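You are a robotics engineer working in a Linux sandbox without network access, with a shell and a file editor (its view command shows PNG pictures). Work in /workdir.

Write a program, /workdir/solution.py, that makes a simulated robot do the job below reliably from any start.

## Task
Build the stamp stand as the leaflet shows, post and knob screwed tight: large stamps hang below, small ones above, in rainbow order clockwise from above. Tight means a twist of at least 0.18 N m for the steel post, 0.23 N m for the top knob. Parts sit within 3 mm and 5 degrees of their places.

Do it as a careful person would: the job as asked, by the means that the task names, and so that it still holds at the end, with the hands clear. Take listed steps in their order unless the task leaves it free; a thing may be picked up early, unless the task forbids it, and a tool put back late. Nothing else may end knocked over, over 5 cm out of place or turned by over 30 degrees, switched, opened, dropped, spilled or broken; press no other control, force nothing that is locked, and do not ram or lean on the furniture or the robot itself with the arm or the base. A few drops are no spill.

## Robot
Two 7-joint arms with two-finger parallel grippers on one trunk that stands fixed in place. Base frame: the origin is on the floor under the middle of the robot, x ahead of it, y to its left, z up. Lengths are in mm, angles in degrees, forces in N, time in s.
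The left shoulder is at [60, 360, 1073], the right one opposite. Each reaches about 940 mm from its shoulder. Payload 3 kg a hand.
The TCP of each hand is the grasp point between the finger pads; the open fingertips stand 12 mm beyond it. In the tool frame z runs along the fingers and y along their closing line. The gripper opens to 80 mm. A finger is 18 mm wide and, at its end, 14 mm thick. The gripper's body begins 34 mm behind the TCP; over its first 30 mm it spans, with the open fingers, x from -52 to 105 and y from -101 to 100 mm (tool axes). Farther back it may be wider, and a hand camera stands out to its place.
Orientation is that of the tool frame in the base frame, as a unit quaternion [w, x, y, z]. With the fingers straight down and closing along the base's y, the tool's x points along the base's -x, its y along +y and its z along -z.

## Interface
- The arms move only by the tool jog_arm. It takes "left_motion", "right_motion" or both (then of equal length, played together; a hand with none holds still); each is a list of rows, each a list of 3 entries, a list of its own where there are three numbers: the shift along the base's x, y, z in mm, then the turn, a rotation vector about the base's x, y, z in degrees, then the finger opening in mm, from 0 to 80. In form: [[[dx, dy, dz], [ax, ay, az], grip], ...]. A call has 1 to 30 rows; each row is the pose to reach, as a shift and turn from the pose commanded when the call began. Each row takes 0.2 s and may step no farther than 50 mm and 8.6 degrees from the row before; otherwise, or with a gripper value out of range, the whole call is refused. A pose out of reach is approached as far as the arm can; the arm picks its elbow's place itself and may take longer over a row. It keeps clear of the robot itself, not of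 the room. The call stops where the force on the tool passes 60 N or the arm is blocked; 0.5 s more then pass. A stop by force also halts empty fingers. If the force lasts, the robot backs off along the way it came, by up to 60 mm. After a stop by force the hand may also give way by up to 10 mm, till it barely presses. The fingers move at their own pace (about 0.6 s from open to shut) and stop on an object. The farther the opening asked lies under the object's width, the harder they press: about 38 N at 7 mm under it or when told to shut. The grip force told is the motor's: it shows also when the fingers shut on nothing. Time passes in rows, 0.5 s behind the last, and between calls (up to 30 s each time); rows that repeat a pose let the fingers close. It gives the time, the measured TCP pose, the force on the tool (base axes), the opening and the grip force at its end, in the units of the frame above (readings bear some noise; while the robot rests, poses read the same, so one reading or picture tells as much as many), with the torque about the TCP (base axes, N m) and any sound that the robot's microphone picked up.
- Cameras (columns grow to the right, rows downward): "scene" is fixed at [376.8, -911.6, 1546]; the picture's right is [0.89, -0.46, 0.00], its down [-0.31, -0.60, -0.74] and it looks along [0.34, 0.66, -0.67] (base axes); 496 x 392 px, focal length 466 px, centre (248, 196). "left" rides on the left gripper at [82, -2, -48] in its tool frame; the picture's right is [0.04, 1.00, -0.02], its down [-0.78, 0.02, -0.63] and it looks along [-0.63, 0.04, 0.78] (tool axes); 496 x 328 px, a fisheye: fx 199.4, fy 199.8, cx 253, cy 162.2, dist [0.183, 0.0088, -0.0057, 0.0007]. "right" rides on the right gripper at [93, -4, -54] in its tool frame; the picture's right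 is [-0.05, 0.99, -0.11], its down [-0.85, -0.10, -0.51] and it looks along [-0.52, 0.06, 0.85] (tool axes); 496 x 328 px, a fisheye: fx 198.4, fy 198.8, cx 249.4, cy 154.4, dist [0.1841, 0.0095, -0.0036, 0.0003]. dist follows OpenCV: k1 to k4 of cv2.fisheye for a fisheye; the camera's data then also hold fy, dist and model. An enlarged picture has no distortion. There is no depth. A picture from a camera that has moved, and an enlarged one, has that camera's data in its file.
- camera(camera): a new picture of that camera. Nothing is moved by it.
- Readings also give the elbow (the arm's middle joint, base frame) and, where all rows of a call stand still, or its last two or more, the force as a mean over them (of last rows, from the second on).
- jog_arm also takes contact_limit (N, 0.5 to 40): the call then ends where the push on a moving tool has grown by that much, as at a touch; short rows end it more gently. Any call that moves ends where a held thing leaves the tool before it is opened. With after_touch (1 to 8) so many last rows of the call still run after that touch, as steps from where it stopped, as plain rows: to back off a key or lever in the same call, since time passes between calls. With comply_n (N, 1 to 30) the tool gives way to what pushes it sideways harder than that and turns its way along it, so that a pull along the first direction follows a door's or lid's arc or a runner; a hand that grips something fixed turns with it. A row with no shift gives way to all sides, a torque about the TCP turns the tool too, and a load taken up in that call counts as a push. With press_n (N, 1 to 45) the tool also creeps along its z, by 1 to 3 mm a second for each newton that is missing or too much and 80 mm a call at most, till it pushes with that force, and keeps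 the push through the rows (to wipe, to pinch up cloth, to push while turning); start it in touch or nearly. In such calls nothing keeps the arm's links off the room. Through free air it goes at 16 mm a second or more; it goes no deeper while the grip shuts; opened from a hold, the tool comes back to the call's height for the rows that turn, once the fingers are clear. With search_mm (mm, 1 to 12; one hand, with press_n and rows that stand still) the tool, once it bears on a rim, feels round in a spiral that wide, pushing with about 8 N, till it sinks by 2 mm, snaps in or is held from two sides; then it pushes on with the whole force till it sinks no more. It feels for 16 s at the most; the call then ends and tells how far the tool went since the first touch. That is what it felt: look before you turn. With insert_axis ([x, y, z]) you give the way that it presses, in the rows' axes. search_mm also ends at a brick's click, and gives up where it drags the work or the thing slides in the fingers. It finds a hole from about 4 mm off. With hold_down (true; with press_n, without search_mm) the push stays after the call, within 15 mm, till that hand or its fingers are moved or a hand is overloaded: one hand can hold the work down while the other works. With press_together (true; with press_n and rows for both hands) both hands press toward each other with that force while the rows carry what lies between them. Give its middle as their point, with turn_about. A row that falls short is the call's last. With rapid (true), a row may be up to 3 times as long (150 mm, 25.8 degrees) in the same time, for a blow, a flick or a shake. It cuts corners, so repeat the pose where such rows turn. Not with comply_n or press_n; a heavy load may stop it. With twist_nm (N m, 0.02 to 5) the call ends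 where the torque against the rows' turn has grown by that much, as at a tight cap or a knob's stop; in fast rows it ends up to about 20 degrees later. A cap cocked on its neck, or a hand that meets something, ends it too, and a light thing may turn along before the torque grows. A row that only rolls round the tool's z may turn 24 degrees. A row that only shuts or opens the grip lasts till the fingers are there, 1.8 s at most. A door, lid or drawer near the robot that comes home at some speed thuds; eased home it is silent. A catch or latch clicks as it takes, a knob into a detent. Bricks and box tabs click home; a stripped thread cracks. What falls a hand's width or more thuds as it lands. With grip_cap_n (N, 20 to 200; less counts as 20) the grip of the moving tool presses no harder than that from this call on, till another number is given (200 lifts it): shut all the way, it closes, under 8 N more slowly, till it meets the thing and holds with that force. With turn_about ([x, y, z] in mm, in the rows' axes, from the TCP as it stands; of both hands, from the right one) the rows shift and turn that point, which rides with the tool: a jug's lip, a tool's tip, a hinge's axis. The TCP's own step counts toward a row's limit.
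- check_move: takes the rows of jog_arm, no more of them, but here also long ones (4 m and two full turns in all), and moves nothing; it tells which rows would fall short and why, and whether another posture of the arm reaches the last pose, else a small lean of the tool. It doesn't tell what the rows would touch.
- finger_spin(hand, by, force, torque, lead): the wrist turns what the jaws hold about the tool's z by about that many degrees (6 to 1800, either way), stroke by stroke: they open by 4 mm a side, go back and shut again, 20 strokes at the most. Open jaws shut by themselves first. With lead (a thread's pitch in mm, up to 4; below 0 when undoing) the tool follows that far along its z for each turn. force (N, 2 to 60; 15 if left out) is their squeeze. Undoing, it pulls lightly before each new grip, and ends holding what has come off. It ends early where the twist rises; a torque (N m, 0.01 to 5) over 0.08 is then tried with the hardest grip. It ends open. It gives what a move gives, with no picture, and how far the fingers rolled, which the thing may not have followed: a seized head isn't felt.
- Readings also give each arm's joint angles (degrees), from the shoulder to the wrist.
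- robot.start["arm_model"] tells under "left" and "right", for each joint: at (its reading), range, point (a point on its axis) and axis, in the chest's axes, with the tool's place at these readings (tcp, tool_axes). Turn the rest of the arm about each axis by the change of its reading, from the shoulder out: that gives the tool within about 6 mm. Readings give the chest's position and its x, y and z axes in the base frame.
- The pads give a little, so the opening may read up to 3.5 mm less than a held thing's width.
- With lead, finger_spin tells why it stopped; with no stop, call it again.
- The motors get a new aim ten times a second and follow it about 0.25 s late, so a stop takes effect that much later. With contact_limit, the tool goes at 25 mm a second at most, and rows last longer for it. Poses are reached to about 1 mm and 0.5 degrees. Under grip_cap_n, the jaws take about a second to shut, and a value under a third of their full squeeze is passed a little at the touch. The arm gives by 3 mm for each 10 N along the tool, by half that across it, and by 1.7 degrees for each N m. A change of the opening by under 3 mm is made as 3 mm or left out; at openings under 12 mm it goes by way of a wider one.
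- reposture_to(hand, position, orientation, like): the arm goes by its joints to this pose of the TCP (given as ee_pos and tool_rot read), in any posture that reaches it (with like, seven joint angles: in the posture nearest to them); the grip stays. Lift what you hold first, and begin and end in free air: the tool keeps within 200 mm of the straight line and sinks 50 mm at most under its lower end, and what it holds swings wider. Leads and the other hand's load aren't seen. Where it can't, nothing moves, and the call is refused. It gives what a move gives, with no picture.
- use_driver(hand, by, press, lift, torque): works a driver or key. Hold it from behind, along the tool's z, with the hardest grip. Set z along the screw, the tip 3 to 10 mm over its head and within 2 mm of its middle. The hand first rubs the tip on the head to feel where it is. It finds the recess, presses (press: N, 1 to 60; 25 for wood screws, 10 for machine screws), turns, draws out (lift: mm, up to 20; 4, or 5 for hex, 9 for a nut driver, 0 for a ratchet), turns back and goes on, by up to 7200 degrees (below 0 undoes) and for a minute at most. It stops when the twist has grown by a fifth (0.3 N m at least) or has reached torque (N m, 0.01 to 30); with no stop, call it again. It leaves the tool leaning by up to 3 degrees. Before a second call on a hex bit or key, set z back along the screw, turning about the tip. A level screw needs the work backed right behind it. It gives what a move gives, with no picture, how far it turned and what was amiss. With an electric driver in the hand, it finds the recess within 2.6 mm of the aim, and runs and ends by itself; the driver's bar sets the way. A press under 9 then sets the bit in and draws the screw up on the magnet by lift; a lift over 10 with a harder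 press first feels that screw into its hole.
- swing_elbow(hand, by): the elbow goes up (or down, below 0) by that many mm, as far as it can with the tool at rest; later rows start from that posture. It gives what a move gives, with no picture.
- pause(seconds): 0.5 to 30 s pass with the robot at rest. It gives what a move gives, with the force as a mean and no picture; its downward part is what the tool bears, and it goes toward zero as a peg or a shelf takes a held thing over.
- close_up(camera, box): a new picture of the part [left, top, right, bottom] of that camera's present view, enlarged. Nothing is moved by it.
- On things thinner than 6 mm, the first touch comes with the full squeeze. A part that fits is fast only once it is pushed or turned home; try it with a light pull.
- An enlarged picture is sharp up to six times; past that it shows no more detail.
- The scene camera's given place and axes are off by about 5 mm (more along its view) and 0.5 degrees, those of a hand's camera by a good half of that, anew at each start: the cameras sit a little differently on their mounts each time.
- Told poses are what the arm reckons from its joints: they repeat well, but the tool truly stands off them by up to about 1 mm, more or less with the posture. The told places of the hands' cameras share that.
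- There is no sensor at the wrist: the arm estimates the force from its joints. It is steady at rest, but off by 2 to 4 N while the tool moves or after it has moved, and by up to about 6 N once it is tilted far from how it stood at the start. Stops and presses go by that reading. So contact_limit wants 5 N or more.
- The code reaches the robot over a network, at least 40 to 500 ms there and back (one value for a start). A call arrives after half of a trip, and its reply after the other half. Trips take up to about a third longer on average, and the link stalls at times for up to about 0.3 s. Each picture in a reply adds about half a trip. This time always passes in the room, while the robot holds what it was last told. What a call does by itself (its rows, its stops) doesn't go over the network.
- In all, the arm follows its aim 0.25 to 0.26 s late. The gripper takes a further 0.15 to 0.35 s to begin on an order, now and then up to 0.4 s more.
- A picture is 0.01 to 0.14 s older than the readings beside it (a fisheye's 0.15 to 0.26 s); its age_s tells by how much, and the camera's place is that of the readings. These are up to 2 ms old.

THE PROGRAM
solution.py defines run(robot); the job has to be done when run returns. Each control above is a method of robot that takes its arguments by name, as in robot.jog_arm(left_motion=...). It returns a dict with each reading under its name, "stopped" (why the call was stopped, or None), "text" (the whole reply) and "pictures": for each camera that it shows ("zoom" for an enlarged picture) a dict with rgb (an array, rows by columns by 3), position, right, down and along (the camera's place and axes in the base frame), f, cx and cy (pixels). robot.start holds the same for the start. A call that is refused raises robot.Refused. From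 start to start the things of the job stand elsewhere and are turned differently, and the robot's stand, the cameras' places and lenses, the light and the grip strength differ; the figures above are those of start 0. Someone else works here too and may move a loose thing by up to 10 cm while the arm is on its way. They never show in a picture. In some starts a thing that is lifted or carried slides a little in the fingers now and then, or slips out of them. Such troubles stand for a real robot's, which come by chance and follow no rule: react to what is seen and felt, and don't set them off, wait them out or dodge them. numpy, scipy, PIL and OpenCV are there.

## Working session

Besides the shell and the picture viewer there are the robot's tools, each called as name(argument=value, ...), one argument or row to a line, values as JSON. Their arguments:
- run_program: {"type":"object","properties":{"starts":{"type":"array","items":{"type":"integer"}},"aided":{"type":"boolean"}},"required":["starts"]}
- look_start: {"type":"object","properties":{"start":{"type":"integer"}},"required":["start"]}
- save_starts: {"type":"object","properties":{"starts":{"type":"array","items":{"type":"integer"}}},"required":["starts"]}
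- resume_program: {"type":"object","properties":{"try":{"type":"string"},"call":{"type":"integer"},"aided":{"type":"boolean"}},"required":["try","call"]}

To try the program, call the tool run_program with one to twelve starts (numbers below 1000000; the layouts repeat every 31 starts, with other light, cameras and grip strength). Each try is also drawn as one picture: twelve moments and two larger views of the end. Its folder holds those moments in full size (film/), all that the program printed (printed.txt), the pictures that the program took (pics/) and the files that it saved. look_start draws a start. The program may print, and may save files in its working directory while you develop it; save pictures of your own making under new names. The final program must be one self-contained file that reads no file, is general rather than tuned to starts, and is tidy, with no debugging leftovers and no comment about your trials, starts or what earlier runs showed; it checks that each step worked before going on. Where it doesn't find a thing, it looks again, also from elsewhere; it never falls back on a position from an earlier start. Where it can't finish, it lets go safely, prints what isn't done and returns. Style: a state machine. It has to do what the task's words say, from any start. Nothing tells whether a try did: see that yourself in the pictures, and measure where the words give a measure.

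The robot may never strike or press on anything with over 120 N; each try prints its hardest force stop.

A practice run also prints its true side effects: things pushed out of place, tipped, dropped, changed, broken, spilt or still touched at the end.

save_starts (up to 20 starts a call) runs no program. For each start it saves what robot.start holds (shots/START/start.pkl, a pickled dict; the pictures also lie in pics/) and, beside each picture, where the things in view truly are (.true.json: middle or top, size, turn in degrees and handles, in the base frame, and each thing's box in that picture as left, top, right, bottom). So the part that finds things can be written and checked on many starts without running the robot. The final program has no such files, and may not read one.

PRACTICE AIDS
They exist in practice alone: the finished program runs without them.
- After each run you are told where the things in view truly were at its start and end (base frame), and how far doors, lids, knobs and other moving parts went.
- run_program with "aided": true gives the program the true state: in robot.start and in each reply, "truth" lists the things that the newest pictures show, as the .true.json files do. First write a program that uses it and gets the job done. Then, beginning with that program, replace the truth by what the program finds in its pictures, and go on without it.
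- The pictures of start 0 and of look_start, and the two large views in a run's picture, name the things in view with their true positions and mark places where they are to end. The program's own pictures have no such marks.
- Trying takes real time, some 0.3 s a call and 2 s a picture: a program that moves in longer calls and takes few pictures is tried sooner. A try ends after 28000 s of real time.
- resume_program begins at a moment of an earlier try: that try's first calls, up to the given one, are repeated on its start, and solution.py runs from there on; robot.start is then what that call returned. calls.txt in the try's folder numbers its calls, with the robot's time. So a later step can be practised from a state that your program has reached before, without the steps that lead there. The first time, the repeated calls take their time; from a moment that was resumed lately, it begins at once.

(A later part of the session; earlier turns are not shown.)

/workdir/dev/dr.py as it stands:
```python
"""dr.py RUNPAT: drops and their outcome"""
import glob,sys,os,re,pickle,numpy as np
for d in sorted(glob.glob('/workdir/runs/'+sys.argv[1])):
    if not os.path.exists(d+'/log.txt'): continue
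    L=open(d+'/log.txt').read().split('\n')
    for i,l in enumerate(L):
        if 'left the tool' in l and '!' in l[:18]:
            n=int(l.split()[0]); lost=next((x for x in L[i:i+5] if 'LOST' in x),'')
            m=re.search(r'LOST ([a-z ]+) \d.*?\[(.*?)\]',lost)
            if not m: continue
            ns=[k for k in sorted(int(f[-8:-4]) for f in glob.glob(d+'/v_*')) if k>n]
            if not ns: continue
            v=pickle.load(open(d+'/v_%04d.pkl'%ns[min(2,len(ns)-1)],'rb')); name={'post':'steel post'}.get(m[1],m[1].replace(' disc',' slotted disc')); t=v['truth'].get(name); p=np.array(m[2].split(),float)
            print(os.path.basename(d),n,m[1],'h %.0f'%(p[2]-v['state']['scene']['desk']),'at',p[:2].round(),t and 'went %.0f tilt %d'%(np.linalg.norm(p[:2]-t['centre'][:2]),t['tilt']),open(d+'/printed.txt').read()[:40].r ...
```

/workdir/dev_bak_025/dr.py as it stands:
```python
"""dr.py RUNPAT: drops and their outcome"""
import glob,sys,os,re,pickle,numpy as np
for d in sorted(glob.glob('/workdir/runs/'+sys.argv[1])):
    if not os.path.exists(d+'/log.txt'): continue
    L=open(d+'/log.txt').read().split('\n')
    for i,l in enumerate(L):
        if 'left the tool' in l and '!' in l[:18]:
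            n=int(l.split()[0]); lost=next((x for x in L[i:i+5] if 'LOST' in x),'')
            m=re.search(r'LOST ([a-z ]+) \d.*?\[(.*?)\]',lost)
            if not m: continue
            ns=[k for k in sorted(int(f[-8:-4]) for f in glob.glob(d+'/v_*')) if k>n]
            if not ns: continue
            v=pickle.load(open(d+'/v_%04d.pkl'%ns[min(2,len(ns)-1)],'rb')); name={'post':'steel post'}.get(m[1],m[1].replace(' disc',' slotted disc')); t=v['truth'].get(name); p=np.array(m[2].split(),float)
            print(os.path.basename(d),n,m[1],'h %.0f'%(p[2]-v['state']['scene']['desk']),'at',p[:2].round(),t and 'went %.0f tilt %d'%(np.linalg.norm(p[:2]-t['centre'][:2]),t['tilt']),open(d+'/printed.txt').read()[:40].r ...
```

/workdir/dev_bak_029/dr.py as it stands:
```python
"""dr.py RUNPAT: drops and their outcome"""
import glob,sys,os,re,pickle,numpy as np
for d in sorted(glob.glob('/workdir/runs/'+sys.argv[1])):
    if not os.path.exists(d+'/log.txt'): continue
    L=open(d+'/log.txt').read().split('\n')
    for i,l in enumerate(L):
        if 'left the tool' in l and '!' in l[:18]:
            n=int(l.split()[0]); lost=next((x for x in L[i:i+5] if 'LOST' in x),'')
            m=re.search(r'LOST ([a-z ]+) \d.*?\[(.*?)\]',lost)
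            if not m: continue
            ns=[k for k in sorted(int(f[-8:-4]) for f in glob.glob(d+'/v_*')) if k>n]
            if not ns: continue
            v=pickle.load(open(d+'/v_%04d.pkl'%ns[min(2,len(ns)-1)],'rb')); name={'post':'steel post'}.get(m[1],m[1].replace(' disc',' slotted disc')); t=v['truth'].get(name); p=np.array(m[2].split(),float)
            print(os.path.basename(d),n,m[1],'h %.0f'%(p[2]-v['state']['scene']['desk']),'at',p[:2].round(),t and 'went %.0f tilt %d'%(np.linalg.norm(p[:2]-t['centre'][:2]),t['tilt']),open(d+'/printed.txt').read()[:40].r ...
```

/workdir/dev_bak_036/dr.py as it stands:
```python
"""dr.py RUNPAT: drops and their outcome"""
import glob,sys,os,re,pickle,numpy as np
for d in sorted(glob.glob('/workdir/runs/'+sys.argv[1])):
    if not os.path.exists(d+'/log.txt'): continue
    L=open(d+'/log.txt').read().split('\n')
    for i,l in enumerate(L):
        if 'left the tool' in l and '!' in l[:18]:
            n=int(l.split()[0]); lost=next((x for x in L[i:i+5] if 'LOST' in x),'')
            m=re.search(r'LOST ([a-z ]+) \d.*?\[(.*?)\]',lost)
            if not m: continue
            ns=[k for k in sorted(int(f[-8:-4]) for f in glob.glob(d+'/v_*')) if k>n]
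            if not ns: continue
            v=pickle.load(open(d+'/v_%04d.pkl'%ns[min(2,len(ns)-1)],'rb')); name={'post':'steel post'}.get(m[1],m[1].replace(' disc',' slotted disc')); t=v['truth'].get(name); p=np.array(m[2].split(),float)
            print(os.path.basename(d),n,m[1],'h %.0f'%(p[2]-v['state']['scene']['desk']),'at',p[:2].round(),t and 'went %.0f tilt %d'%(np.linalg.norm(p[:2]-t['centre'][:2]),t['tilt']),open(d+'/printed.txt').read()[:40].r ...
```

run_program(
  starts=[170,192,193,194,195,196,197,198,199,200,201,217],
  aided=true,
)

```text
start 170: the program ran to its end; ended at 2150 s after 1203 calls; force stops 0; side effects: none; picture: runs/038_start170/film.png
truly, at the start (base frame, mm): stamp stand foot middle [709.0, -42.0, 805.0], turned -82.0 degrees; large slotted disc middle [608.0, 174.0, 758.0], turned -86.0 degrees; large red stamp middle [707.0, -377.0, 786.0], turned -55.0 degrees; large orange stamp middle [641.0, -297.0, 786.0], turned -95.0 degrees; large yellow stamp middle [593.0, -52.0, 786.0], turned -129.0 degrees; large green stamp middle [834.0, -306.0, 786.0], turned -102.0 degrees; large blue stamp middle [801.0, -220.0, 786.0], turned -96.0 degrees; large purple stamp middle [746.0, -224.0, 786.0], turned -95.0 degrees; small slotted disc middle [819.0, -507.0, 758.0], turned 30.0 degrees; small red stamp middle [881.0, -255.0, 786.0], turned -64.0 degrees; small orange stamp middle [612.0, -99.0, 786.0], turned -25.0 degrees; small yellow stamp middle [625.0, -184.0, 786.0], turned -175.0 degrees; small green stamp middle [582.0, 18.0, 786.0], turned 125.0 degrees; small blue stamp middle [725.0, -149.0, 786.0], turned 152.0 degrees; small purple stamp middle [719.0, -312.0, 786.0], turned 104.0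 degrees; steel post middle [747.0, 177.0, 817.0], turned 147.0 degrees
truly, at the end (base frame, mm): stamp stand foot middle [710.0, -42.0, 805.0], turned -177.0 degrees; large slotted disc middle [711.0, -42.0, 839.0], turned 160.0 degrees; large red stamp middle [688.0, -99.0, 822.0], turned -60.0 degrees; large orange stamp middle [651.0, -52.0, 822.0], turned -62.0 degrees; large yellow stamp middle [749.0, -90.0, 822.0], turned -35.0 degrees; large green stamp middle [733.0, 16.0, 822.0], turned -175.0 degrees; large blue stamp middle [771.0, -33.0, 822.0], turned 145.0 degrees; large purple stamp middle [672.0, 5.0, 822.0], turned -94.0 degrees; small slotted disc middle [819.0, -507.0, 758.0], turned 30.0 degrees; small red stamp middle [881.0, -255.0, 786.0], turned -64.0 degrees; small orange stamp middle [612.0, -99.0, 786.0], turned -25.0 degrees; small yellow stamp middle [625.0, -184.0, 786.0], turned -175.0 degrees; small green stamp middle [582.0, 18.0, 786.0], turned 125.0 degrees; small blue stamp middle [725.0, -149.0, 786.0], turned 152.0 degrees; small purple stamp middle [719.0, -312.0, 786.0], turned 104.0 degrees; steel post middle [710.0, -42.0, 902.0], turned -89.0 degrees
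Giving up: the large yellow stamp has left its slot.
Not done: the small disc isn't on the stand; the small orange stamp isn't on the stand; the small red stamp isn't on the stand; the small yellow stamp isn't on the stand; the small green stamp isn't on the stand; the small blue stamp isn't on the stand; the small purple stamp isn't on the stand; the knob isn't on the stand.

start 192: the program ran to its end; ended at 1104 s after 656 calls; force stops 0; side effects: none; picture: runs/038_start192/film.png
truly, at the start (base frame, mm): stamp stand foot middle [710.0, -58.0, 804.0], turned -93.0 degrees; large slotted disc middle [597.0, 144.0, 757.0], turned -89.0 degrees; large red stamp middle [761.0, -241.0, 785.0], turned -68.0 degrees; large orange stamp middle [938.0, -293.0, 785.0], turned -135.0 degrees; large yellow stamp middle [693.0, -217.0, 785.0], turned -59.0 degrees; large green stamp middle [706.0, -274.0, 785.0], turned 173.0 degrees; large blue stamp middle [824.0, -243.0, 785.0], turned -82.0 degrees; large purple stamp middle [683.0, -376.0, 785.0], turned 130.0 degrees; small slotted disc middle [707.0, -531.0, 757.0], turned 35.0 degrees; small red stamp middle [873.0, -330.0, 785.0], turned -101.0 degrees; small orange stamp middle [609.0, -22.0, 785.0], turned -159.0 degrees; small yellow stamp middle [774.0, -361.0, 785.0], turned 64.0 degrees; small green stamp middle [734.0, 92.0, 785.0], turned 51.0 degrees; small blue stamp middle [582.0, -212.0, 785.0], turned 115.0 degrees; small purple stamp middle [580.0, -101.0, 785.0], turned 39.0 degrees; steel post middle [736.0, 208.0, 816.0], turned 91.0 degrees
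truly, at the end (base frame, mm): stamp stand foot middle [706.0, -63.0, 804.0], turned -93.0 degrees; large slotted disc middle [706.0, -63.0, 839.0], turned -111.0 degrees; large red stamp middle [764.0, -84.0, 821.0], turned 69.0 degrees; large orange stamp middle [717.0, -125.0, 821.0], turned -140.0 degrees; large yellow stamp middle [660.0, -103.0, 821.0], turned -128.0 degrees; large green stamp middle [649.0, -42.0, 821.0], turned 179.0 degrees; large blue stamp middle [696.0, -2.0, 821.0], turned -148.0 degrees; large purple stamp middle [754.0, -23.0, 821.0], turned -22.0 degrees; small slotted disc middle [706.0, -63.0, 937.0], turned -111.0 degrees; small red stamp middle [751.0, -81.0, 919.0], turned 56.0 degrees; small orange stamp middle [715.0, -110.0, 919.0], turned -35.0 degrees; small yellow stamp middle [670.0, -93.0, 919.0], turned -90.0 degrees; small green stamp middle [661.0, -47.0, 919.0], turned 90.0 degrees; small blue stamp middle [700.0, -16.0, 919.0], turned 34.0 degrees; small purple stamp middle [744.0, -32.0, 919.0], turned -114.0 degrees; steel post middle [706.0, -63.0, 902.0], turned -98.0 degrees
The stamp stand is built.

start 193: the program ran to its end; ended at 1038 s after 621 calls; force stops 0; side effects: none; picture: runs/038_start193/film.png
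truly, at the start (base frame, mm): stamp stand foot middle [678.0, -68.0, 811.0], turned -56.0 degrees; large slotted disc middle [519.0, 126.0, 766.0], turned -54.0 degrees; large red stamp middle [504.0, -208.0, 793.0], turned 7.0 degrees; large orange stamp middle [932.0, -243.0, 793.0], turned -122.0 degrees; large yellow stamp middle [684.0, -188.0, 793.0], turned -58.0 degrees; large green stamp middle [579.0, -341.0, 793.0], turned -55.0 degrees; large blue stamp middle [647.0, -325.0, 793.0], turned -138.0 degrees; large purple stamp middle [785.0, -251.0, 793.0], turned -81.0 degrees; small slotted disc middle [701.0, -445.0, 766.0], turned 22.0 degrees; small red stamp middle [755.0, -180.0, 793.0], turned 154.0 degrees; small orange stamp middle [537.0, -2.0, 793.0], turned -60.0 degrees; small yellow stamp middle [620.0, -248.0, 793.0], turned -107.0 degrees; small green stamp middle [747.0, -305.0, 793.0], turned -110.0 degrees; small blue stamp middle [551.0, -177.0, 793.0], turned -128.0 degrees; small purple stamp middle [593.0, -204.0, 793.0], turned -70.0 degrees; steel post middle [661.0, 190.0, 822.0], turned 136.0 degrees
truly, at the end (base frame, mm): stamp stand foot middle [689.0, -72.0, 811.0], turned 113.0 degrees; large slotted disc middle [689.0, -72.0, 844.0], turned 86.0 degrees; large red stamp middle [664.0, -20.0, 827.0], turned -33.0 degrees; large orange stamp middle [721.0, -24.0, 827.0], turned 139.0 degrees; large yellow stamp middle [746.0, -76.0, 827.0], turned 47.0 degrees; large green stamp middle [714.0, -124.0, 827.0], turned 74.0 degrees; large blue stamp middle [654.0, -120.0, 827.0], turned -94.0 degrees; large purple stamp middle [629.0, -68.0, 827.0], turned -85.0 degrees; small slotted disc middle [689.0, -72.0, 937.0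], turned 25.0 degrees; small red stamp middle [670.0, -30.0, 920.0], turned 6.0 degrees; small orange stamp middle [716.0, -35.0, 920.0], turned -112.0 degrees; small yellow stamp middle [734.0, -75.0, 920.0], turned -159.0 degrees; small green stamp middle [709.0, -113.0, 920.0], turned 18.0 degrees; small blue stamp middle [662.0, -109.0, 920.0], turned -84.0 degrees; small purple stamp middle [643.0, -68.0, 920.0], turned -170.0 degrees; steel post middle [689.0, -72.0, 904.0], turned 113.0 degrees
The stamp stand is built.

start 194: the program ran to its end; ended at 1334 s after 681 calls; force stops 0; side effects: none; picture: runs/038_start194/film.png
truly, at the start (base frame, mm): stamp stand foot middle [724.0, -109.0, 805.0], turned -63.0 degrees; large slotted disc middle [613.0, 92.0, 756.0], turned -79.0 degrees; large red stamp middle [633.0, -290.0, 785.0], turned -43.0 degrees; large orange stamp middle [940.0, -386.0, 785.0], turned 105.0 degrees; large yellow stamp middle [584.0, -145.0, 785.0], turned 50.0 degrees; large green stamp middle [610.0, -235.0, 785.0], turned 8.0 degrees; large blue stamp middle [771.0, -355.0, 785.0], turned 167.0 degrees; large purple stamp middle [729.0, -258.0, 785.0], turned -104.0 degrees; small slotted disc middle [925.0, -539.0, 756.0], turned 154.0 degrees; small red stamp middle [655.0, -492.0, 785.0], turned 78.0 degrees; small orange stamp middle [813.0, -289.0, 785.0], turned -67.0 degrees; small yellow stamp middle [825.0, -244.0, 785.0], turned 50.0 degrees; small green stamp middle [595.0, -376.0, 785.0], turned 3.0 degrees; small blue stamp middle [613.0, -436.0, 785.0], turned -69.0 degrees; small purple stamp middle [766.0, -445.0, 785.0], turned -13.0 degrees; steel post middle [738.0, 184.0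, 817.0], turned 41.0 degrees
truly, at the end (base frame, mm): stamp stand foot middle [722.0, -109.0, 805.0], turned -124.0 degrees; large slotted disc middle [722.0, -109.0, 840.0], turned -169.0 degrees; large red stamp middle [736.0, -172.0, 822.0], turned 93.0 degrees; large orange stamp middle [675.0, -152.0, 822.0], turned 87.0 degrees; large yellow stamp middle [663.0, -90.0, 822.0], turned 8.0 degrees; large green stamp middle [709.0, -47.0, 822.0], turned -11.0 degrees; large blue stamp middle [769.0, -67.0, 822.0], turned 55.0 degrees; large purple stamp middle [783.0, -129.0, 822.0], turned 22.0 degrees; small slotted disc middle [722.0, -110.0, 941.0], turned 71.0 degrees; small red stamp middle [732.0, -157.0, 922.0], turned 180.0 degrees; small orange stamp middle [684.0, -143.0, 922.0], turned 106.0 degrees; small yellow stamp middle [674.0, -94.0, 922.0], turned -17.0 degrees; small green stamp middle [712.0, -61.0, 922.0], turned -63.0 degrees; small blue stamp middle [759.0, -78.0, 922.0], turned 177.0 degrees; small purple stamp middle [768.0, -125.0, 922.0], turned 148.0 degrees; steel post middle [722.0, -109.0, 905.0], turned 97.0 degrees
The stamp stand is built.

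start 195: the program ran to its end; ended at 1216 s after 607 calls; force stops 0; side effects: none; picture: runs/038_start195/film.png
truly, at the start (base frame, mm): stamp stand foot middle [636.0, -96.0, 794.0], turned -74.0 degrees; large slotted disc middle [526.0, 79.0, 749.0], turned -90.0 degrees; large red stamp middle [803.0, -452.0, 776.0], turned 140.0 degrees; large orange stamp middle [545.0, -339.0, 776.0], turned 175.0 degrees; large yellow stamp middle [669.0, -342.0, 776.0], turned 42.0 degrees; large green stamp middle [683.0, -452.0, 776.0], turned -5.0 degrees; large blue stamp middle [646.0, -203.0, 776.0], turned -170.0 degrees; large purple stamp middle [497.0, -173.0, 776.0], turned 40.0 degrees; small slotted disc middle [726.0, -573.0, 749.0], turned -121.0 degrees; small red stamp middle [586.0, -264.0, 776.0], turned 112.0 degrees; small orange stamp middle [850.0, -372.0, 776.0], turned -95.0 degrees; small yellow stamp middle [597.0, -195.0, 776.0], turned -46.0 degrees; small green stamp middle [613.0, -381.0, 776.0], turned 108.0 degrees; small blue stamp middle [556.0, -468.0, 776.0], turned 2.0 degrees; small purple stamp middle [502.0, -235.0, 776.0], turned 132.0 degrees; steel post middle [657.0, 113.0, 806.0], turned -149.0 degrees
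truly, at the end (base frame, mm): stamp stand foot middle [638.0, -98.0, 794.0], turned -79.0 degrees; large slotted disc middle [638.0, -98.0, 828.0], turned -118.0 degrees; large red stamp middle [690.0, -127.0, 811.0], turned 40.0 degrees; large orange stamp middle [639.0, -157.0, 811.0], turned -106.0 degrees; large yellow stamp middle [586.0, -129.0, 811.0], turned 0.0 degrees; large green stamp middle [585.0, -70.0, 811.0], turned -58.0 degrees; large blue stamp middle [637.0, -38.0, 811.0], turned 5.0 degrees; large purple stamp middle [688.0, -68.0, 811.0], turned 0.0 degrees; small slotted disc middle [638.0, -98.0, 922.0], turned -59.0 degrees; small red stamp middle [677.0, -121.0, 904.0], turned -132.0 degrees; small orange stamp middle [639.0, -144.0, 904.0], turned -87.0 degrees; small yellow stamp middle [599.0, -122.0, 904.0], turned -39.0 degrees; small green stamp middle [597.0, -75.0, 904.0], turned 79.0 degrees; small blue stamp middle [636.0, -51.0, 904.0], turned -38.0 degrees; small purple stamp middle [677.0, -74.0, 904.0], turned 164.0 degrees; steel post middle [638.0, -98.0, 888.0], turned -28.0 degrees
The stamp stand is built.

start 196: the program ran to its end; ended at 1413 s after 795 calls; force stops 0; side effects: none; picture: runs/038_start196/film.png
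truly, at the start (base frame, mm): stamp stand foot middle [794.0, 122.0, 799.0], turned -79.0 degrees; large slotted disc middle [677.0, 360.0, 753.0], turned -94.0 degrees; large red stamp middle [711.0, -37.0, 781.0], turned 63.0 degrees; large orange stamp middle [944.0, -219.0, 781.0], turned 151.0 degrees; large yellow stamp middle [630.0, -233.0, 781.0], turned 31.0 degrees; large green stamp middle [693.0, 71.0, 781.0], turned 168.0 degrees; large blue stamp middle [805.0, -89.0, 781.0], turned -16.0 degrees; large purple stamp middle [817.0, 1.0, 781.0], turned -101.0 degrees; small slotted disc middle [753.0, -280.0, 753.0], turned -169.0 degrees; small red stamp middle [853.0, -290.0, 781.0], turned -161.0 degrees; small orange stamp middle [747.0, -146.0, 781.0], turned 80.0 degrees; small yellow stamp middle [619.0, -24.0, 781.0], turned 52.0 degrees; small green stamp middle [610.0, 209.0, 781.0], turned -122.0 degrees; small blue stamp middle [614.0, 68.0, 781.0], turned 172.0 degrees; small purple stamp middle [824.0, -148.0, 781.0], turned -128.0 degrees; steel post middle [817.0, 349.0, 811.0], turned 115.0 degrees
truly, at the end (base frame, mm): stamp stand foot middle [799.0, 123.0, 799.0], turned -177.0 degrees; large slotted disc middle [799.0, 122.0, 833.0], turned 135.0 degrees; large red stamp middle [816.0, 64.0, 816.0], turned 133.0 degrees; large orange stamp middle [758.0, 79.0, 816.0], turned -149.0 degrees; large yellow stamp middle [741.0, 136.0, 816.0], turned -6.0 degrees; large green stamp middle [782.0, 179.0, 816.0], turned 72.0 degrees; large blue stamp middle [841.0, 165.0, 816.0], turned -127.0 degrees; large purple stamp middle [857.0, 108.0, 816.0], turned -60.0 degrees; small slotted disc middle [799.0, 123.0, 928.0], turned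 -106.0 degrees; small red stamp middle [812.0, 79.0, 911.0], turned -67.0 degrees; small orange stamp middle [767.0, 90.0, 911.0], turned 138.0 degrees; small yellow stamp middle [754.0, 136.0, 911.0], turned 113.0 degrees; small green stamp middle [788.0, 168.0, 911.0], turned -39.0 degrees; small blue stamp middle [832.0, 157.0, 911.0], turned 38.0 degrees; small purple stamp middle [844.0, 112.0, 911.0], turned 34.0 degrees; steel post middle [799.0, 123.0, 894.0], turned 167.0 degrees
The stamp stand is built.

start 197: the program ran to its end; ended at 1179 s after 669 calls; force stops 0; side effects: none; picture: runs/038_start197/film.png
truly, at the start (base frame, mm): stamp stand foot middle [722.0, -105.0, 814.0], turned -85.0 degrees; large slotted disc middle [607.0, 98.0, 767.0], turned -29.0 degrees; large red stamp middle [748.0, -450.0, 795.0], turned 110.0 degrees; large orange stamp middle [638.0, -233.0, 795.0], turned -158.0 degrees; large yellow stamp middle [778.0, -255.0, 795.0], turned 10.0 degrees; large green stamp middle [887.0, -382.0, 795.0], turned -112.0 degrees; large blue stamp middle [786.0, -341.0, 795.0], turned 125.0 degrees; large purple stamp middle [626.0, -338.0, 795.0], turned 124.0 degrees; small slotted disc middle [831.0, -556.0, 767.0], turned -14.0 degrees; small red stamp middle [843.0, -197.0, 795.0], turned 116.0 degrees; small orange stamp middle [692.0, -293.0, 795.0], turned 142.0 degrees; small yellow stamp middle [734.0, -368.0, 795.0], turned -6.0 degrees; small green stamp middle [951.0, -400.0, 795.0], turned 125.0 degrees; small blue stamp middle [854.0, -235.0, 795.0], turned 14.0 degrees; small purple stamp middle [599.0, -103.0, 795.0], turned 169.0 degrees; steel post middle [760.0, 188.0, 826.0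], turned -169.0 degrees
truly, at the end (base frame, mm): stamp stand foot middle [721.0, -112.0, 814.0], turned 17.0 degrees; large slotted disc middle [720.0, -111.0, 850.0], turned 54.0 degrees; large red stamp middle [725.0, -50.0, 831.0], turned 15.0 degrees; large orange stamp middle [776.0, -86.0, 832.0], turned -13.0 degrees; large yellow stamp middle [772.0, -147.0, 832.0], turned 31.0 degrees; large green stamp middle [715.0, -173.0, 832.0], turned -3.0 degrees; large blue stamp middle [663.0, -137.0, 831.0], turned -163.0 degrees; large purple stamp middle [669.0, -75.0, 831.0], turned 165.0 degrees; small slotted disc middle [721.0, -112.0, 948.0], turned 175.0 degrees; small red stamp middle [725.0, -63.0, 930.0], turned 163.0 degrees; small orange stamp middle [764.0, -90.0, 930.0], turned -2.0 degrees; small yellow stamp middle [760.0, -139.0, 930.0], turned 143.0 degrees; small green stamp middle [718.0, -160.0, 930.0], turned -126.0 degrees; small blue stamp middle [677.0, -131.0, 930.0], turned -32.0 degrees; small purple stamp middle [682.0, -84.0, 930.0], turned -27.0 degrees; steel post middle [721.0, -112.0, 913.0], turned -12.0 degrees
The stamp stand is built.

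start 198: the program ran to its end; ended at 1142 s after 679 calls; force stops 0; side effects: none; picture: runs/038_start198/film.png
truly, at the start (base frame, mm): stamp stand foot middle [559.0, -168.0, 804.0], turned 166.0 degrees; large slotted disc middle [479.0, 46.0, 759.0], turned -72.0 degrees; large red stamp middle [550.0, -309.0, 785.0], turned -54.0 degrees; large orange stamp middle [630.0, -414.0, 785.0], turned 77.0 degrees; large yellow stamp middle [626.0, -322.0, 785.0], turned 29.0 degrees; large green stamp middle [445.0, -373.0, 785.0], turned 79.0 degrees; large blue stamp middle [426.0, -126.0, 785.0], turned 60.0 degrees; large purple stamp middle [724.0, -440.0, 785.0], turned 11.0 degrees; small slotted disc middle [700.0, -639.0, 759.0], turned -52.0 degrees; small red stamp middle [425.0, -209.0, 785.0], turned 175.0 degrees; small orange stamp middle [432.0, -298.0, 785.0], turned -10.0 degrees; small yellow stamp middle [519.0, -535.0, 785.0], turned -171.0 degrees; small green stamp middle [442.0, -252.0, 785.0], turned 90.0 degrees; small blue stamp middle [544.0, -445.0, 785.0], turned -171.0 degrees; small purple stamp middle [547.0, -377.0, 785.0], turned -124.0 degrees; steel post middle [608.0, 57.0, 815.0], turned 56.0 degrees
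truly, at the end (base frame, mm): stamp stand foot middle [567.0, -204.0, 804.0], turned 88.0 degrees; large slotted disc middle [568.0, -204.0, 837.0], turned 178.0 degrees; large red stamp middle [619.0, -234.0, 820.0], turned -37.0 degrees; large orange stamp middle [567.0, -263.0, 820.0], turned 59.0 degrees; large yellow stamp middle [517.0, -233.0, 820.0], turned -87.0 degrees; large green stamp middle [518.0, -173.0, 820.0], turned -108.0 degrees; large blue stamp middle [569.0, -145.0, 820.0], turned 31.0 degrees; large purple stamp middle [619.0, -175.0, 820.0], turned 64.0 degrees; small slotted disc middle [568.0, -204.0, 931.0], turned 177.0 degrees; small red stamp middle [607.0, -227.0, 914.0], turned -73.0 degrees; small orange stamp middle [567.0, -250.0, 914.0], turned -114.0 degrees; small yellow stamp middle [528.0, -226.0, 914.0], turned -131.0 degrees; small green stamp middle [530.0, -180.0, 914.0], turned 69.0 degrees; small blue stamp middle [570.0, -158.0, 914.0], turned 97.0 degrees; small purple stamp middle [608.0, -182.0, 914.0], turned 108.0 degrees; steel post middle [567.0, -204.0, 897.0], turned 88.0 degrees
The stamp stand is built.

start 199: the program ran to its end; ended at 1199 s after 659 calls; force stops 0; side effects: stamp small green on the floor; picture: runs/038_start199/film.png
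truly, at the start (base frame, mm): stamp stand foot middle [649.0, -198.0, 793.0], turned -74.0 degrees; large slotted disc middle [559.0, 39.0, 750.0], turned -73.0 degrees; large red stamp middle [539.0, -162.0, 776.0], turned -142.0 degrees; large orange stamp middle [601.0, -457.0, 776.0], turned 1.0 degrees; large yellow stamp middle [512.0, -552.0, 776.0], turned -70.0 degrees; large green stamp middle [542.0, -368.0, 776.0], turned 34.0 degrees; large blue stamp middle [683.0, -433.0, 776.0], turned -91.0 degrees; large purple stamp middle [791.0, -500.0, 776.0], turned -23.0 degrees; small slotted disc middle [676.0, -667.0, 750.0], turned 130.0 degrees; small red stamp middle [492.0, -420.0, 776.0], turned 46.0 degrees; small orange stamp middle [585.0, -537.0, 776.0], turned 162.0 degrees; small yellow stamp middle [662.0, -349.0, 776.0], turned -29.0 degrees; small green stamp middle [477.0, -232.0, 776.0], turned 80.0 degrees; small blue stamp middle [653.0, -526.0, 776.0], turned 77.0 degrees; small purple stamp middle [705.0, -302.0, 776.0], turned -73.0 degrees; steel post middle [695.0, 48.0, 804.0], turned 148.0 degrees
truly, at the end (base frame, mm): stamp stand foot middle [646.0, -200.0, 793.0], turned 168.0 degrees; large slotted disc middle [646.0, -200.0, 825.0], turned 135.0 degrees; large red stamp middle [606.0, -242.0, 809.0], turned 132.0 degrees; large orange stamp middle [592.0, -185.0, 809.0], turned -15.0 degrees; large yellow stamp middle [631.0, -146.0, 809.0], turned -121.0 degrees; large green stamp middle [686.0, -160.0, 809.0], turned -100.0 degrees; large blue stamp middle [701.0, -214.0, 809.0], turned 98.0 degrees; large purple stamp middle [662.0, -256.0, 809.0], turned -63.0 degrees; small slotted disc middle [646.0, -200.0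, 916.0], turned -165.0 degrees; small red stamp middle [614.0, -231.0, 899.0], turned 92.0 degrees; small orange stamp middle [604.0, -189.0, 899.0], turned 147.0 degrees; small yellow stamp middle [662.0, -349.0, 776.0], turned -29.0 degrees; small green stamp middle [-3.0, -351.0, 3.0], turned -180.0 degrees; small blue stamp middle [689.0, -212.0, 899.0], turned -106.0 degrees; small purple stamp middle [661.0, -300.0, 776.0], turned -25.0 degrees; steel post middle [646.0, -200.0, 884.0], turned 10.0 degrees
Not found: the small green stamp.
Not done: the small yellow stamp isn't on the stand; the small purple stamp isn't on the stand; the small green stamp isn't on the stand.

start 200: the program ran to its end; ended at 1391 s after 678 calls; force stops 0; side effects: none; picture: runs/038_start200/film.png
truly, at the start (base frame, mm): stamp stand foot middle [635.0, -51.0, 803.0], turned -67.0 degrees; large slotted disc middle [469.0, 134.0, 758.0], turned 179.0 degrees; large red stamp middle [542.0, -259.0, 785.0], turned -81.0 degrees; large orange stamp middle [848.0, -292.0, 785.0], turned 2.0 degrees; large yellow stamp middle [674.0, -191.0, 785.0], turned -176.0 degrees; large green stamp middle [562.0, -317.0, 785.0], turned -90.0 degrees; large blue stamp middle [466.0, -150.0, 785.0], turned -63.0 degrees; large purple stamp middle [689.0, -321.0, 785.0], turned -122.0 degrees; small slotted disc middle [694.0, -480.0, 758.0], turned -66.0 degrees; small red stamp middle [743.0, -272.0, 785.0], turned -85.0 degrees; small orange stamp middle [594.0, -488.0, 785.0], turned 104.0 degrees; small yellow stamp middle [617.0, -349.0, 785.0], turned 103.0 degrees; small green stamp middle [932.0, -327.0, 785.0], turned 110.0 degrees; small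 blue stamp middle [518.0, -378.0, 785.0], turned -130.0 degrees; small purple stamp middle [535.0, -195.0, 785.0], turned 26.0 degrees; steel post middle [591.0, 168.0, 815.0], turned -6.0 degrees
truly, at the end (base frame, mm): stamp stand foot middle [640.0, -50.0, 803.0], turned 164.0 degrees; large slotted disc middle [640.0, -50.0, 837.0], turned 32.0 degrees; large red stamp middle [612.0, -103.0, 819.0], turned -44.0 degrees; large orange stamp middle [581.0, -53.0, 819.0], turned -128.0 degrees; large yellow stamp middle [608.0, -1.0, 819.0], turned 66.0 degrees; large green stamp middle [668.0, 2.0, 819.0], turned 142.0 degrees; large blue stamp middle [699.0, -48.0, 819.0], turned -144.0 degrees; large purple stamp middle [671.0, -101.0, 819.0], turned 84.0 degrees; small slotted disc middle [641.0, -51.0, 931.0], turned -28.0 degrees; small red stamp middle [619.0, -92.0, 914.0], turned -37.0 degrees; small orange stamp middle [595.0, -52.0, 914.0], turned 130.0 degrees; small yellow stamp middle [617.0, -10.0, 914.0], turned -172.0 degrees; small green stamp middle [663.0, -10.0, 914.0], turned 158.0 degrees; small blue stamp middle [686.0, -48.0, 914.0], turned 79.0 degrees; small purple stamp middle [665.0, -89.0, 914.0], turned 124.0 degrees; steel post middle [640.0, -50.0, 897.0], turned 60.0 degrees
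The stamp stand is built.

start 201: the program ran to its end; ended at 1161 s after 686 calls; force stops 0; side effects: none; picture: runs/038_start201/film.png
truly, at the start (base frame, mm): stamp stand foot middle [709.0, -42.0, 805.0], turned -82.0 degrees; large slotted disc middle [608.0, 174.0, 758.0], turned -86.0 degrees; large red stamp middle [707.0, -377.0, 786.0], turned -55.0 degrees; large orange stamp middle [641.0, -297.0, 786.0], turned -95.0 degrees; large yellow stamp middle [593.0, -52.0, 786.0], turned -129.0 degrees; large green stamp middle [834.0, -306.0, 786.0], turned -102.0 degrees; large blue stamp middle [801.0, -220.0, 786.0], turned -96.0 degrees; large purple stamp middle [746.0, -224.0, 786.0], turned -95.0 degrees; small slotted disc middle [819.0, -507.0, 758.0], turned 30.0 degrees; small red stamp middle [881.0, -255.0, 786.0], turned -64.0 degrees; small orange stamp middle [612.0, -99.0, 786.0], turned -25.0 degrees; small yellow stamp middle [625.0, -184.0, 786.0], turned -175.0 degrees; small green stamp middle [582.0, 18.0, 786.0], turned 125.0 degrees; small blue stamp middle [725.0, -149.0, 786.0], turned 152.0 degrees; small purple stamp middle [719.0, -312.0, 786.0], turned 104.0 degrees; steel post middle [747.0, 177.0, 817.0], turned 147.0 degrees
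truly, at the end (base frame, mm): stamp stand foot middle [711.0, -42.0, 805.0], turned 78.0 degrees; large slotted disc middle [711.0, -43.0, 839.0], turned 53.0 degrees; large red stamp middle [661.0, -7.0, 822.0], turned -151.0 degrees; large orange stamp middle [718.0, 18.0, 822.0], turned -155.0 degrees; large yellow stamp middle [767.0, -17.0, 822.0], turned 51.0 degrees; large green stamp middle [761.0, -79.0, 822.0], turned 112.0 degrees; large blue stamp middle [705.0, -103.0, 822.0], turned 25.0 degrees; large purple stamp middle [655.0, -68.0, 822.0], turned -154.0 degrees; small slotted disc middle [711.0, -42.0, 937.0], turned -7.0 degrees; small red stamp middle [673.0, -14.0, 919.0], turned -125.0 degrees; small orange stamp middle [717.0, 6.0, 919.0], turned -158.0 degrees; small yellow stamp middle [756.0, -23.0, 919.0], turned 158.0 degrees; small green stamp middle [751.0, -71.0, 919.0], turned 77.0 degrees; small blue stamp middle [705.0, -88.0, 919.0], turned 163.0 degrees; small purple stamp middle [669.0, -61.0, 919.0], turned 117.0 degrees; steel post middle [711.0, -42.0, 902.0], turned 151.0 degrees
The stamp stand is built.

start 217: the program ran to its end; ended at 1105 s after 602 calls; force stops 0; side effects: none; picture: runs/038_start217/film.png
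truly, at the start (base frame, mm): stamp stand foot middle [663.0, -42.0, 806.0], turned -103.0 degrees; large slotted disc middle [552.0, 104.0, 761.0], turned -56.0 degrees; large red stamp middle [522.0, -48.0, 787.0], turned -106.0 degrees; large orange stamp middle [764.0, -323.0, 787.0], turned -53.0 degrees; large yellow stamp middle [678.0, -327.0, 787.0], turned 82.0 degrees; large green stamp middle [587.0, -311.0, 787.0], turned 92.0 degrees; large blue stamp middle [911.0, -285.0, 787.0], turned -138.0 degrees; large purple stamp middle [689.0, -191.0, 787.0], turned 121.0 degrees; small slotted disc middle [772.0, -550.0, 761.0], turned 142.0 degrees; small red stamp middle [721.0, -406.0, 787.0], turned 118.0 degrees; small orange stamp middle [696.0, -245.0, 787.0], turned 12.0 degrees; small yellow stamp middle [577.0, -195.0, 787.0], turned -62.0 degrees; small green stamp middle [633.0, -233.0, 787.0], turned -23.0 degrees; small blue stamp middle [598.0, -448.0, 787.0], turned 61.0 degrees; small purple stamp middle [676.0, -435.0, 787.0], turned -94.0 degrees; steel post middle [682.0, 143.0, 817.0], turned 39.0 degrees
truly, at the end (base frame, mm): stamp stand foot middle [665.0, -40.0, 806.0], turned 36.0 degrees; large slotted disc middle [664.0, -41.0, 839.0], turned 60.0 degrees; large red stamp middle [613.0, -69.0, 822.0], turned -113.0 degrees; large orange stamp middle [614.0, -11.0, 822.0], turned -132.0 degrees; large yellow stamp middle [664.0, 18.0, 822.0], turned -21.0 degrees; large green stamp middle [716.0, -11.0, 822.0], turned -70.0 degrees; large blue stamp middle [715.0, -70.0, 822.0], turned -11.0 degrees; large purple stamp middle [664.0, -100.0, 822.0], turned -174.0 degrees; small slotted disc middle [665.0, -41.0, 932.0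], turned 180.0 degrees; small red stamp middle [625.0, -64.0, 915.0], turned 149.0 degrees; small orange stamp middle [626.0, -16.0, 915.0], turned -43.0 degrees; small yellow stamp middle [665.0, 5.0, 915.0], turned -8.0 degrees; small green stamp middle [705.0, -17.0, 915.0], turned -41.0 degrees; small blue stamp middle [704.0, -64.0, 915.0], turned -149.0 degrees; small purple stamp middle [665.0, -86.0, 915.0], turned -4.0 degrees; steel post middle [665.0, -40.0, 899.0], turned -108.0 degrees
The stamp stand is built.
```

```bash
cd /workdir/dev && ./tr '038_*' | sed 's/ADJUST [A-Za-z]*: [0-9]* | //g' | cut -c1-600; python3 dr.py '038_*' | cut -c1-100; python3 chk.py '038_*' | cut -c1-130
```

```text
== 038_start170 1203 2150 END cpu 166
search_mm: 96 | MOVE_STAND Lpurple: 269 | right arm fell short: 288 | Lorange didnt slide into its slot: 355 364 | SET_DOWN Lorange: 367 | MOVE_STAND Lorange: 378 | Lyellow has left its slot: 437 525 700 818 896 970 1049 1135 | SEARCH Lyellow: 439 527 620 702 820 898 972 1051 1137 | ADJUST Lyellow: 603 782 795 | Lyellow isnt on stand: 618 | fingers didnt close on Lyellow: 791 | fingers met something at Lyellow: 803 | 
== 038_start192  656 1104 END cpu 53
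search_mm: 116 417 | ADJUST Lorange: 224 239 | MOVE_STAND Lgreen: 254 | MOVE_STAND Lpurple: 317 | MOVE_STAND Sgreen: 596 | 
== 038_start193  621 1038 END cpu 55
SET_DOWN knob: 109 | MOVE_STAND Lpurple: 245 | SET_DOWN Syellow: 553 | 
== 038_start194  681 1334 END cpu 48
SET_DOWN knob: 83 | MOVE_STAND Lpurple: 307 | SET_DOWN Sdisc: 395 | MOVE_STAND Syellow: 623 | 
== 038_start195  607 1216 END cpu 51
search_mm: 96 119 | 
== 038_start196  795 1413 END cpu 57
search_mm: 95 417 | ADJUST Lblue: 232 247 | MOVE_STAND Lred: 262 | ADJUST Lorange: 327 342 | left hand lost its hold: 528 | SEARCH Syellow: 531 724 | MOVE_STAND Sblue: 607 | SET_DOWN Syellow: 686 | MOVE_STAND Syellow: 697 | things have moved near Syellow: 722 | ADJUST Syellow: 751 766 | 
== 038_start197  669 1179 END cpu 48
SET_DOWN Sred: 83 | search_mm: 141 404 | MOVE_STAND Lgreen: 283 | MOVE_STAND Sblue: 593 613 | right arm fell short: 611 | 
== 038_start198  679 1142 END cpu 58
foot isnt where it was: 22 | MOVE_STAND Lgreen: 296 | search_mm: 418 | MOVE_STAND Sgreen: 597 | MOVE_STAND Sorange: 619 | 
== 038_start199  659 1198 END cpu 47
SET_DOWN Spurple: 83 | MOVE_STAND Lorange: 289 | search_mm: 368 | right hand lost its hold: 543 | SEARCH Sgreen: 546 | 
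== 038_start200  678 1391 END cpu 49
SET_DOWN knob: 83 | left hand lost its hold: 110 | SEARCH Ldisc: 113 | MOVE_STAND Lred: 327 | search_mm: 425 | SET_DOWN Sgreen: 632 | 
== 038_start201  686 1161 END cpu 60
search_mm: 96 434 | MOVE_STAND Lyellow: 250 | MOVE_STAND Lorange: 316 | MOVE_STAND Sblue: 614 | 
== 038_start217  602 1105 END cpu 48
MOVE_STAND Lred: 280 | 
038_start196 528 small yellow stamp h 186 at [705. 222.] went 79 tilt 91 The stamp stand is built. 
038_start199 543 small green stamp h 152 at [ 476. -232.] went 494 tilt 90 Not found: the small gree
038_start200 110 large disc h 41 at [468. 134.] went 2 tilt 0 The stamp stand is built. 
038_start170 2.1 1.1 123.0 0.9 1.9 122.9 | 213.9 481.1 424.7 605.2 361.0 171.3 tiers 170 foot moves []
038_start192 1.3 1.3 2.5 1.8 0.6 0.9 | 0.7 1.6 1.6 1.3 1.7 0.7 tiers 0 foot moves []
038_start193 1.7 1.7 2.2 1.7 2.2 0.8 | 0.5 0.9 1.3 0.9 0.9 0.2 tiers -1 foot moves [(180, 9)]
038_start194 1.9 1.6 2.2 1.0 1.1 1.0 | 1.6 0.9 1.2 0.7 0.6 1.3 tiers 0 foot moves []
038_start195 1.2 1.2 1.6 0.4 1.2 1.6 | 1.5 0.3 0.6 0.9 1.4 0.6 tiers -1 foot moves []
038_start196 1.4 1.7 1.7 1.9 0.8 1.7 | 2.2 1.8 0.1 0.6 1.6 1.9 tiers -1 foot moves []
038_start197 1.9 1.2 1.6 1.5 0.6 0.9 | 0.7 1.8 1.1 1.3 1.5 0.7 tiers 1 foot moves []
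038_start198 1.6 1.2 1.9 0.7 1.2 1.9 | 2.2 1.4 1.5 1.3 0.4 1.5 tiers -1 foot moves [(22, 53), (640, 50)]
038_start199 1.5 1.6 1.6 1.0 1.1 1.2 | 0.7 1.3 194.1 704.7/90 0.5 57.0 tiers 0 foot moves []
038_start200 0.2 1.3 1.9 1.0 0.9 0.8 | 0.2 0.8 1.7 0.2 2.0 1.6 tiers 0 foot moves []
038_start201 1.4 0.6 2.1 1.4 2.0 1.2 | 0.9 0.5 0.9 1.7 1.6 2.1 tiers 0 foot moves []
038_start217 1.8 1.5 0.4 0.6 0.8 0.4 | 0.1 2.2 0.1 1.0 0.9 1.1 tiers 0 foot moves []
```

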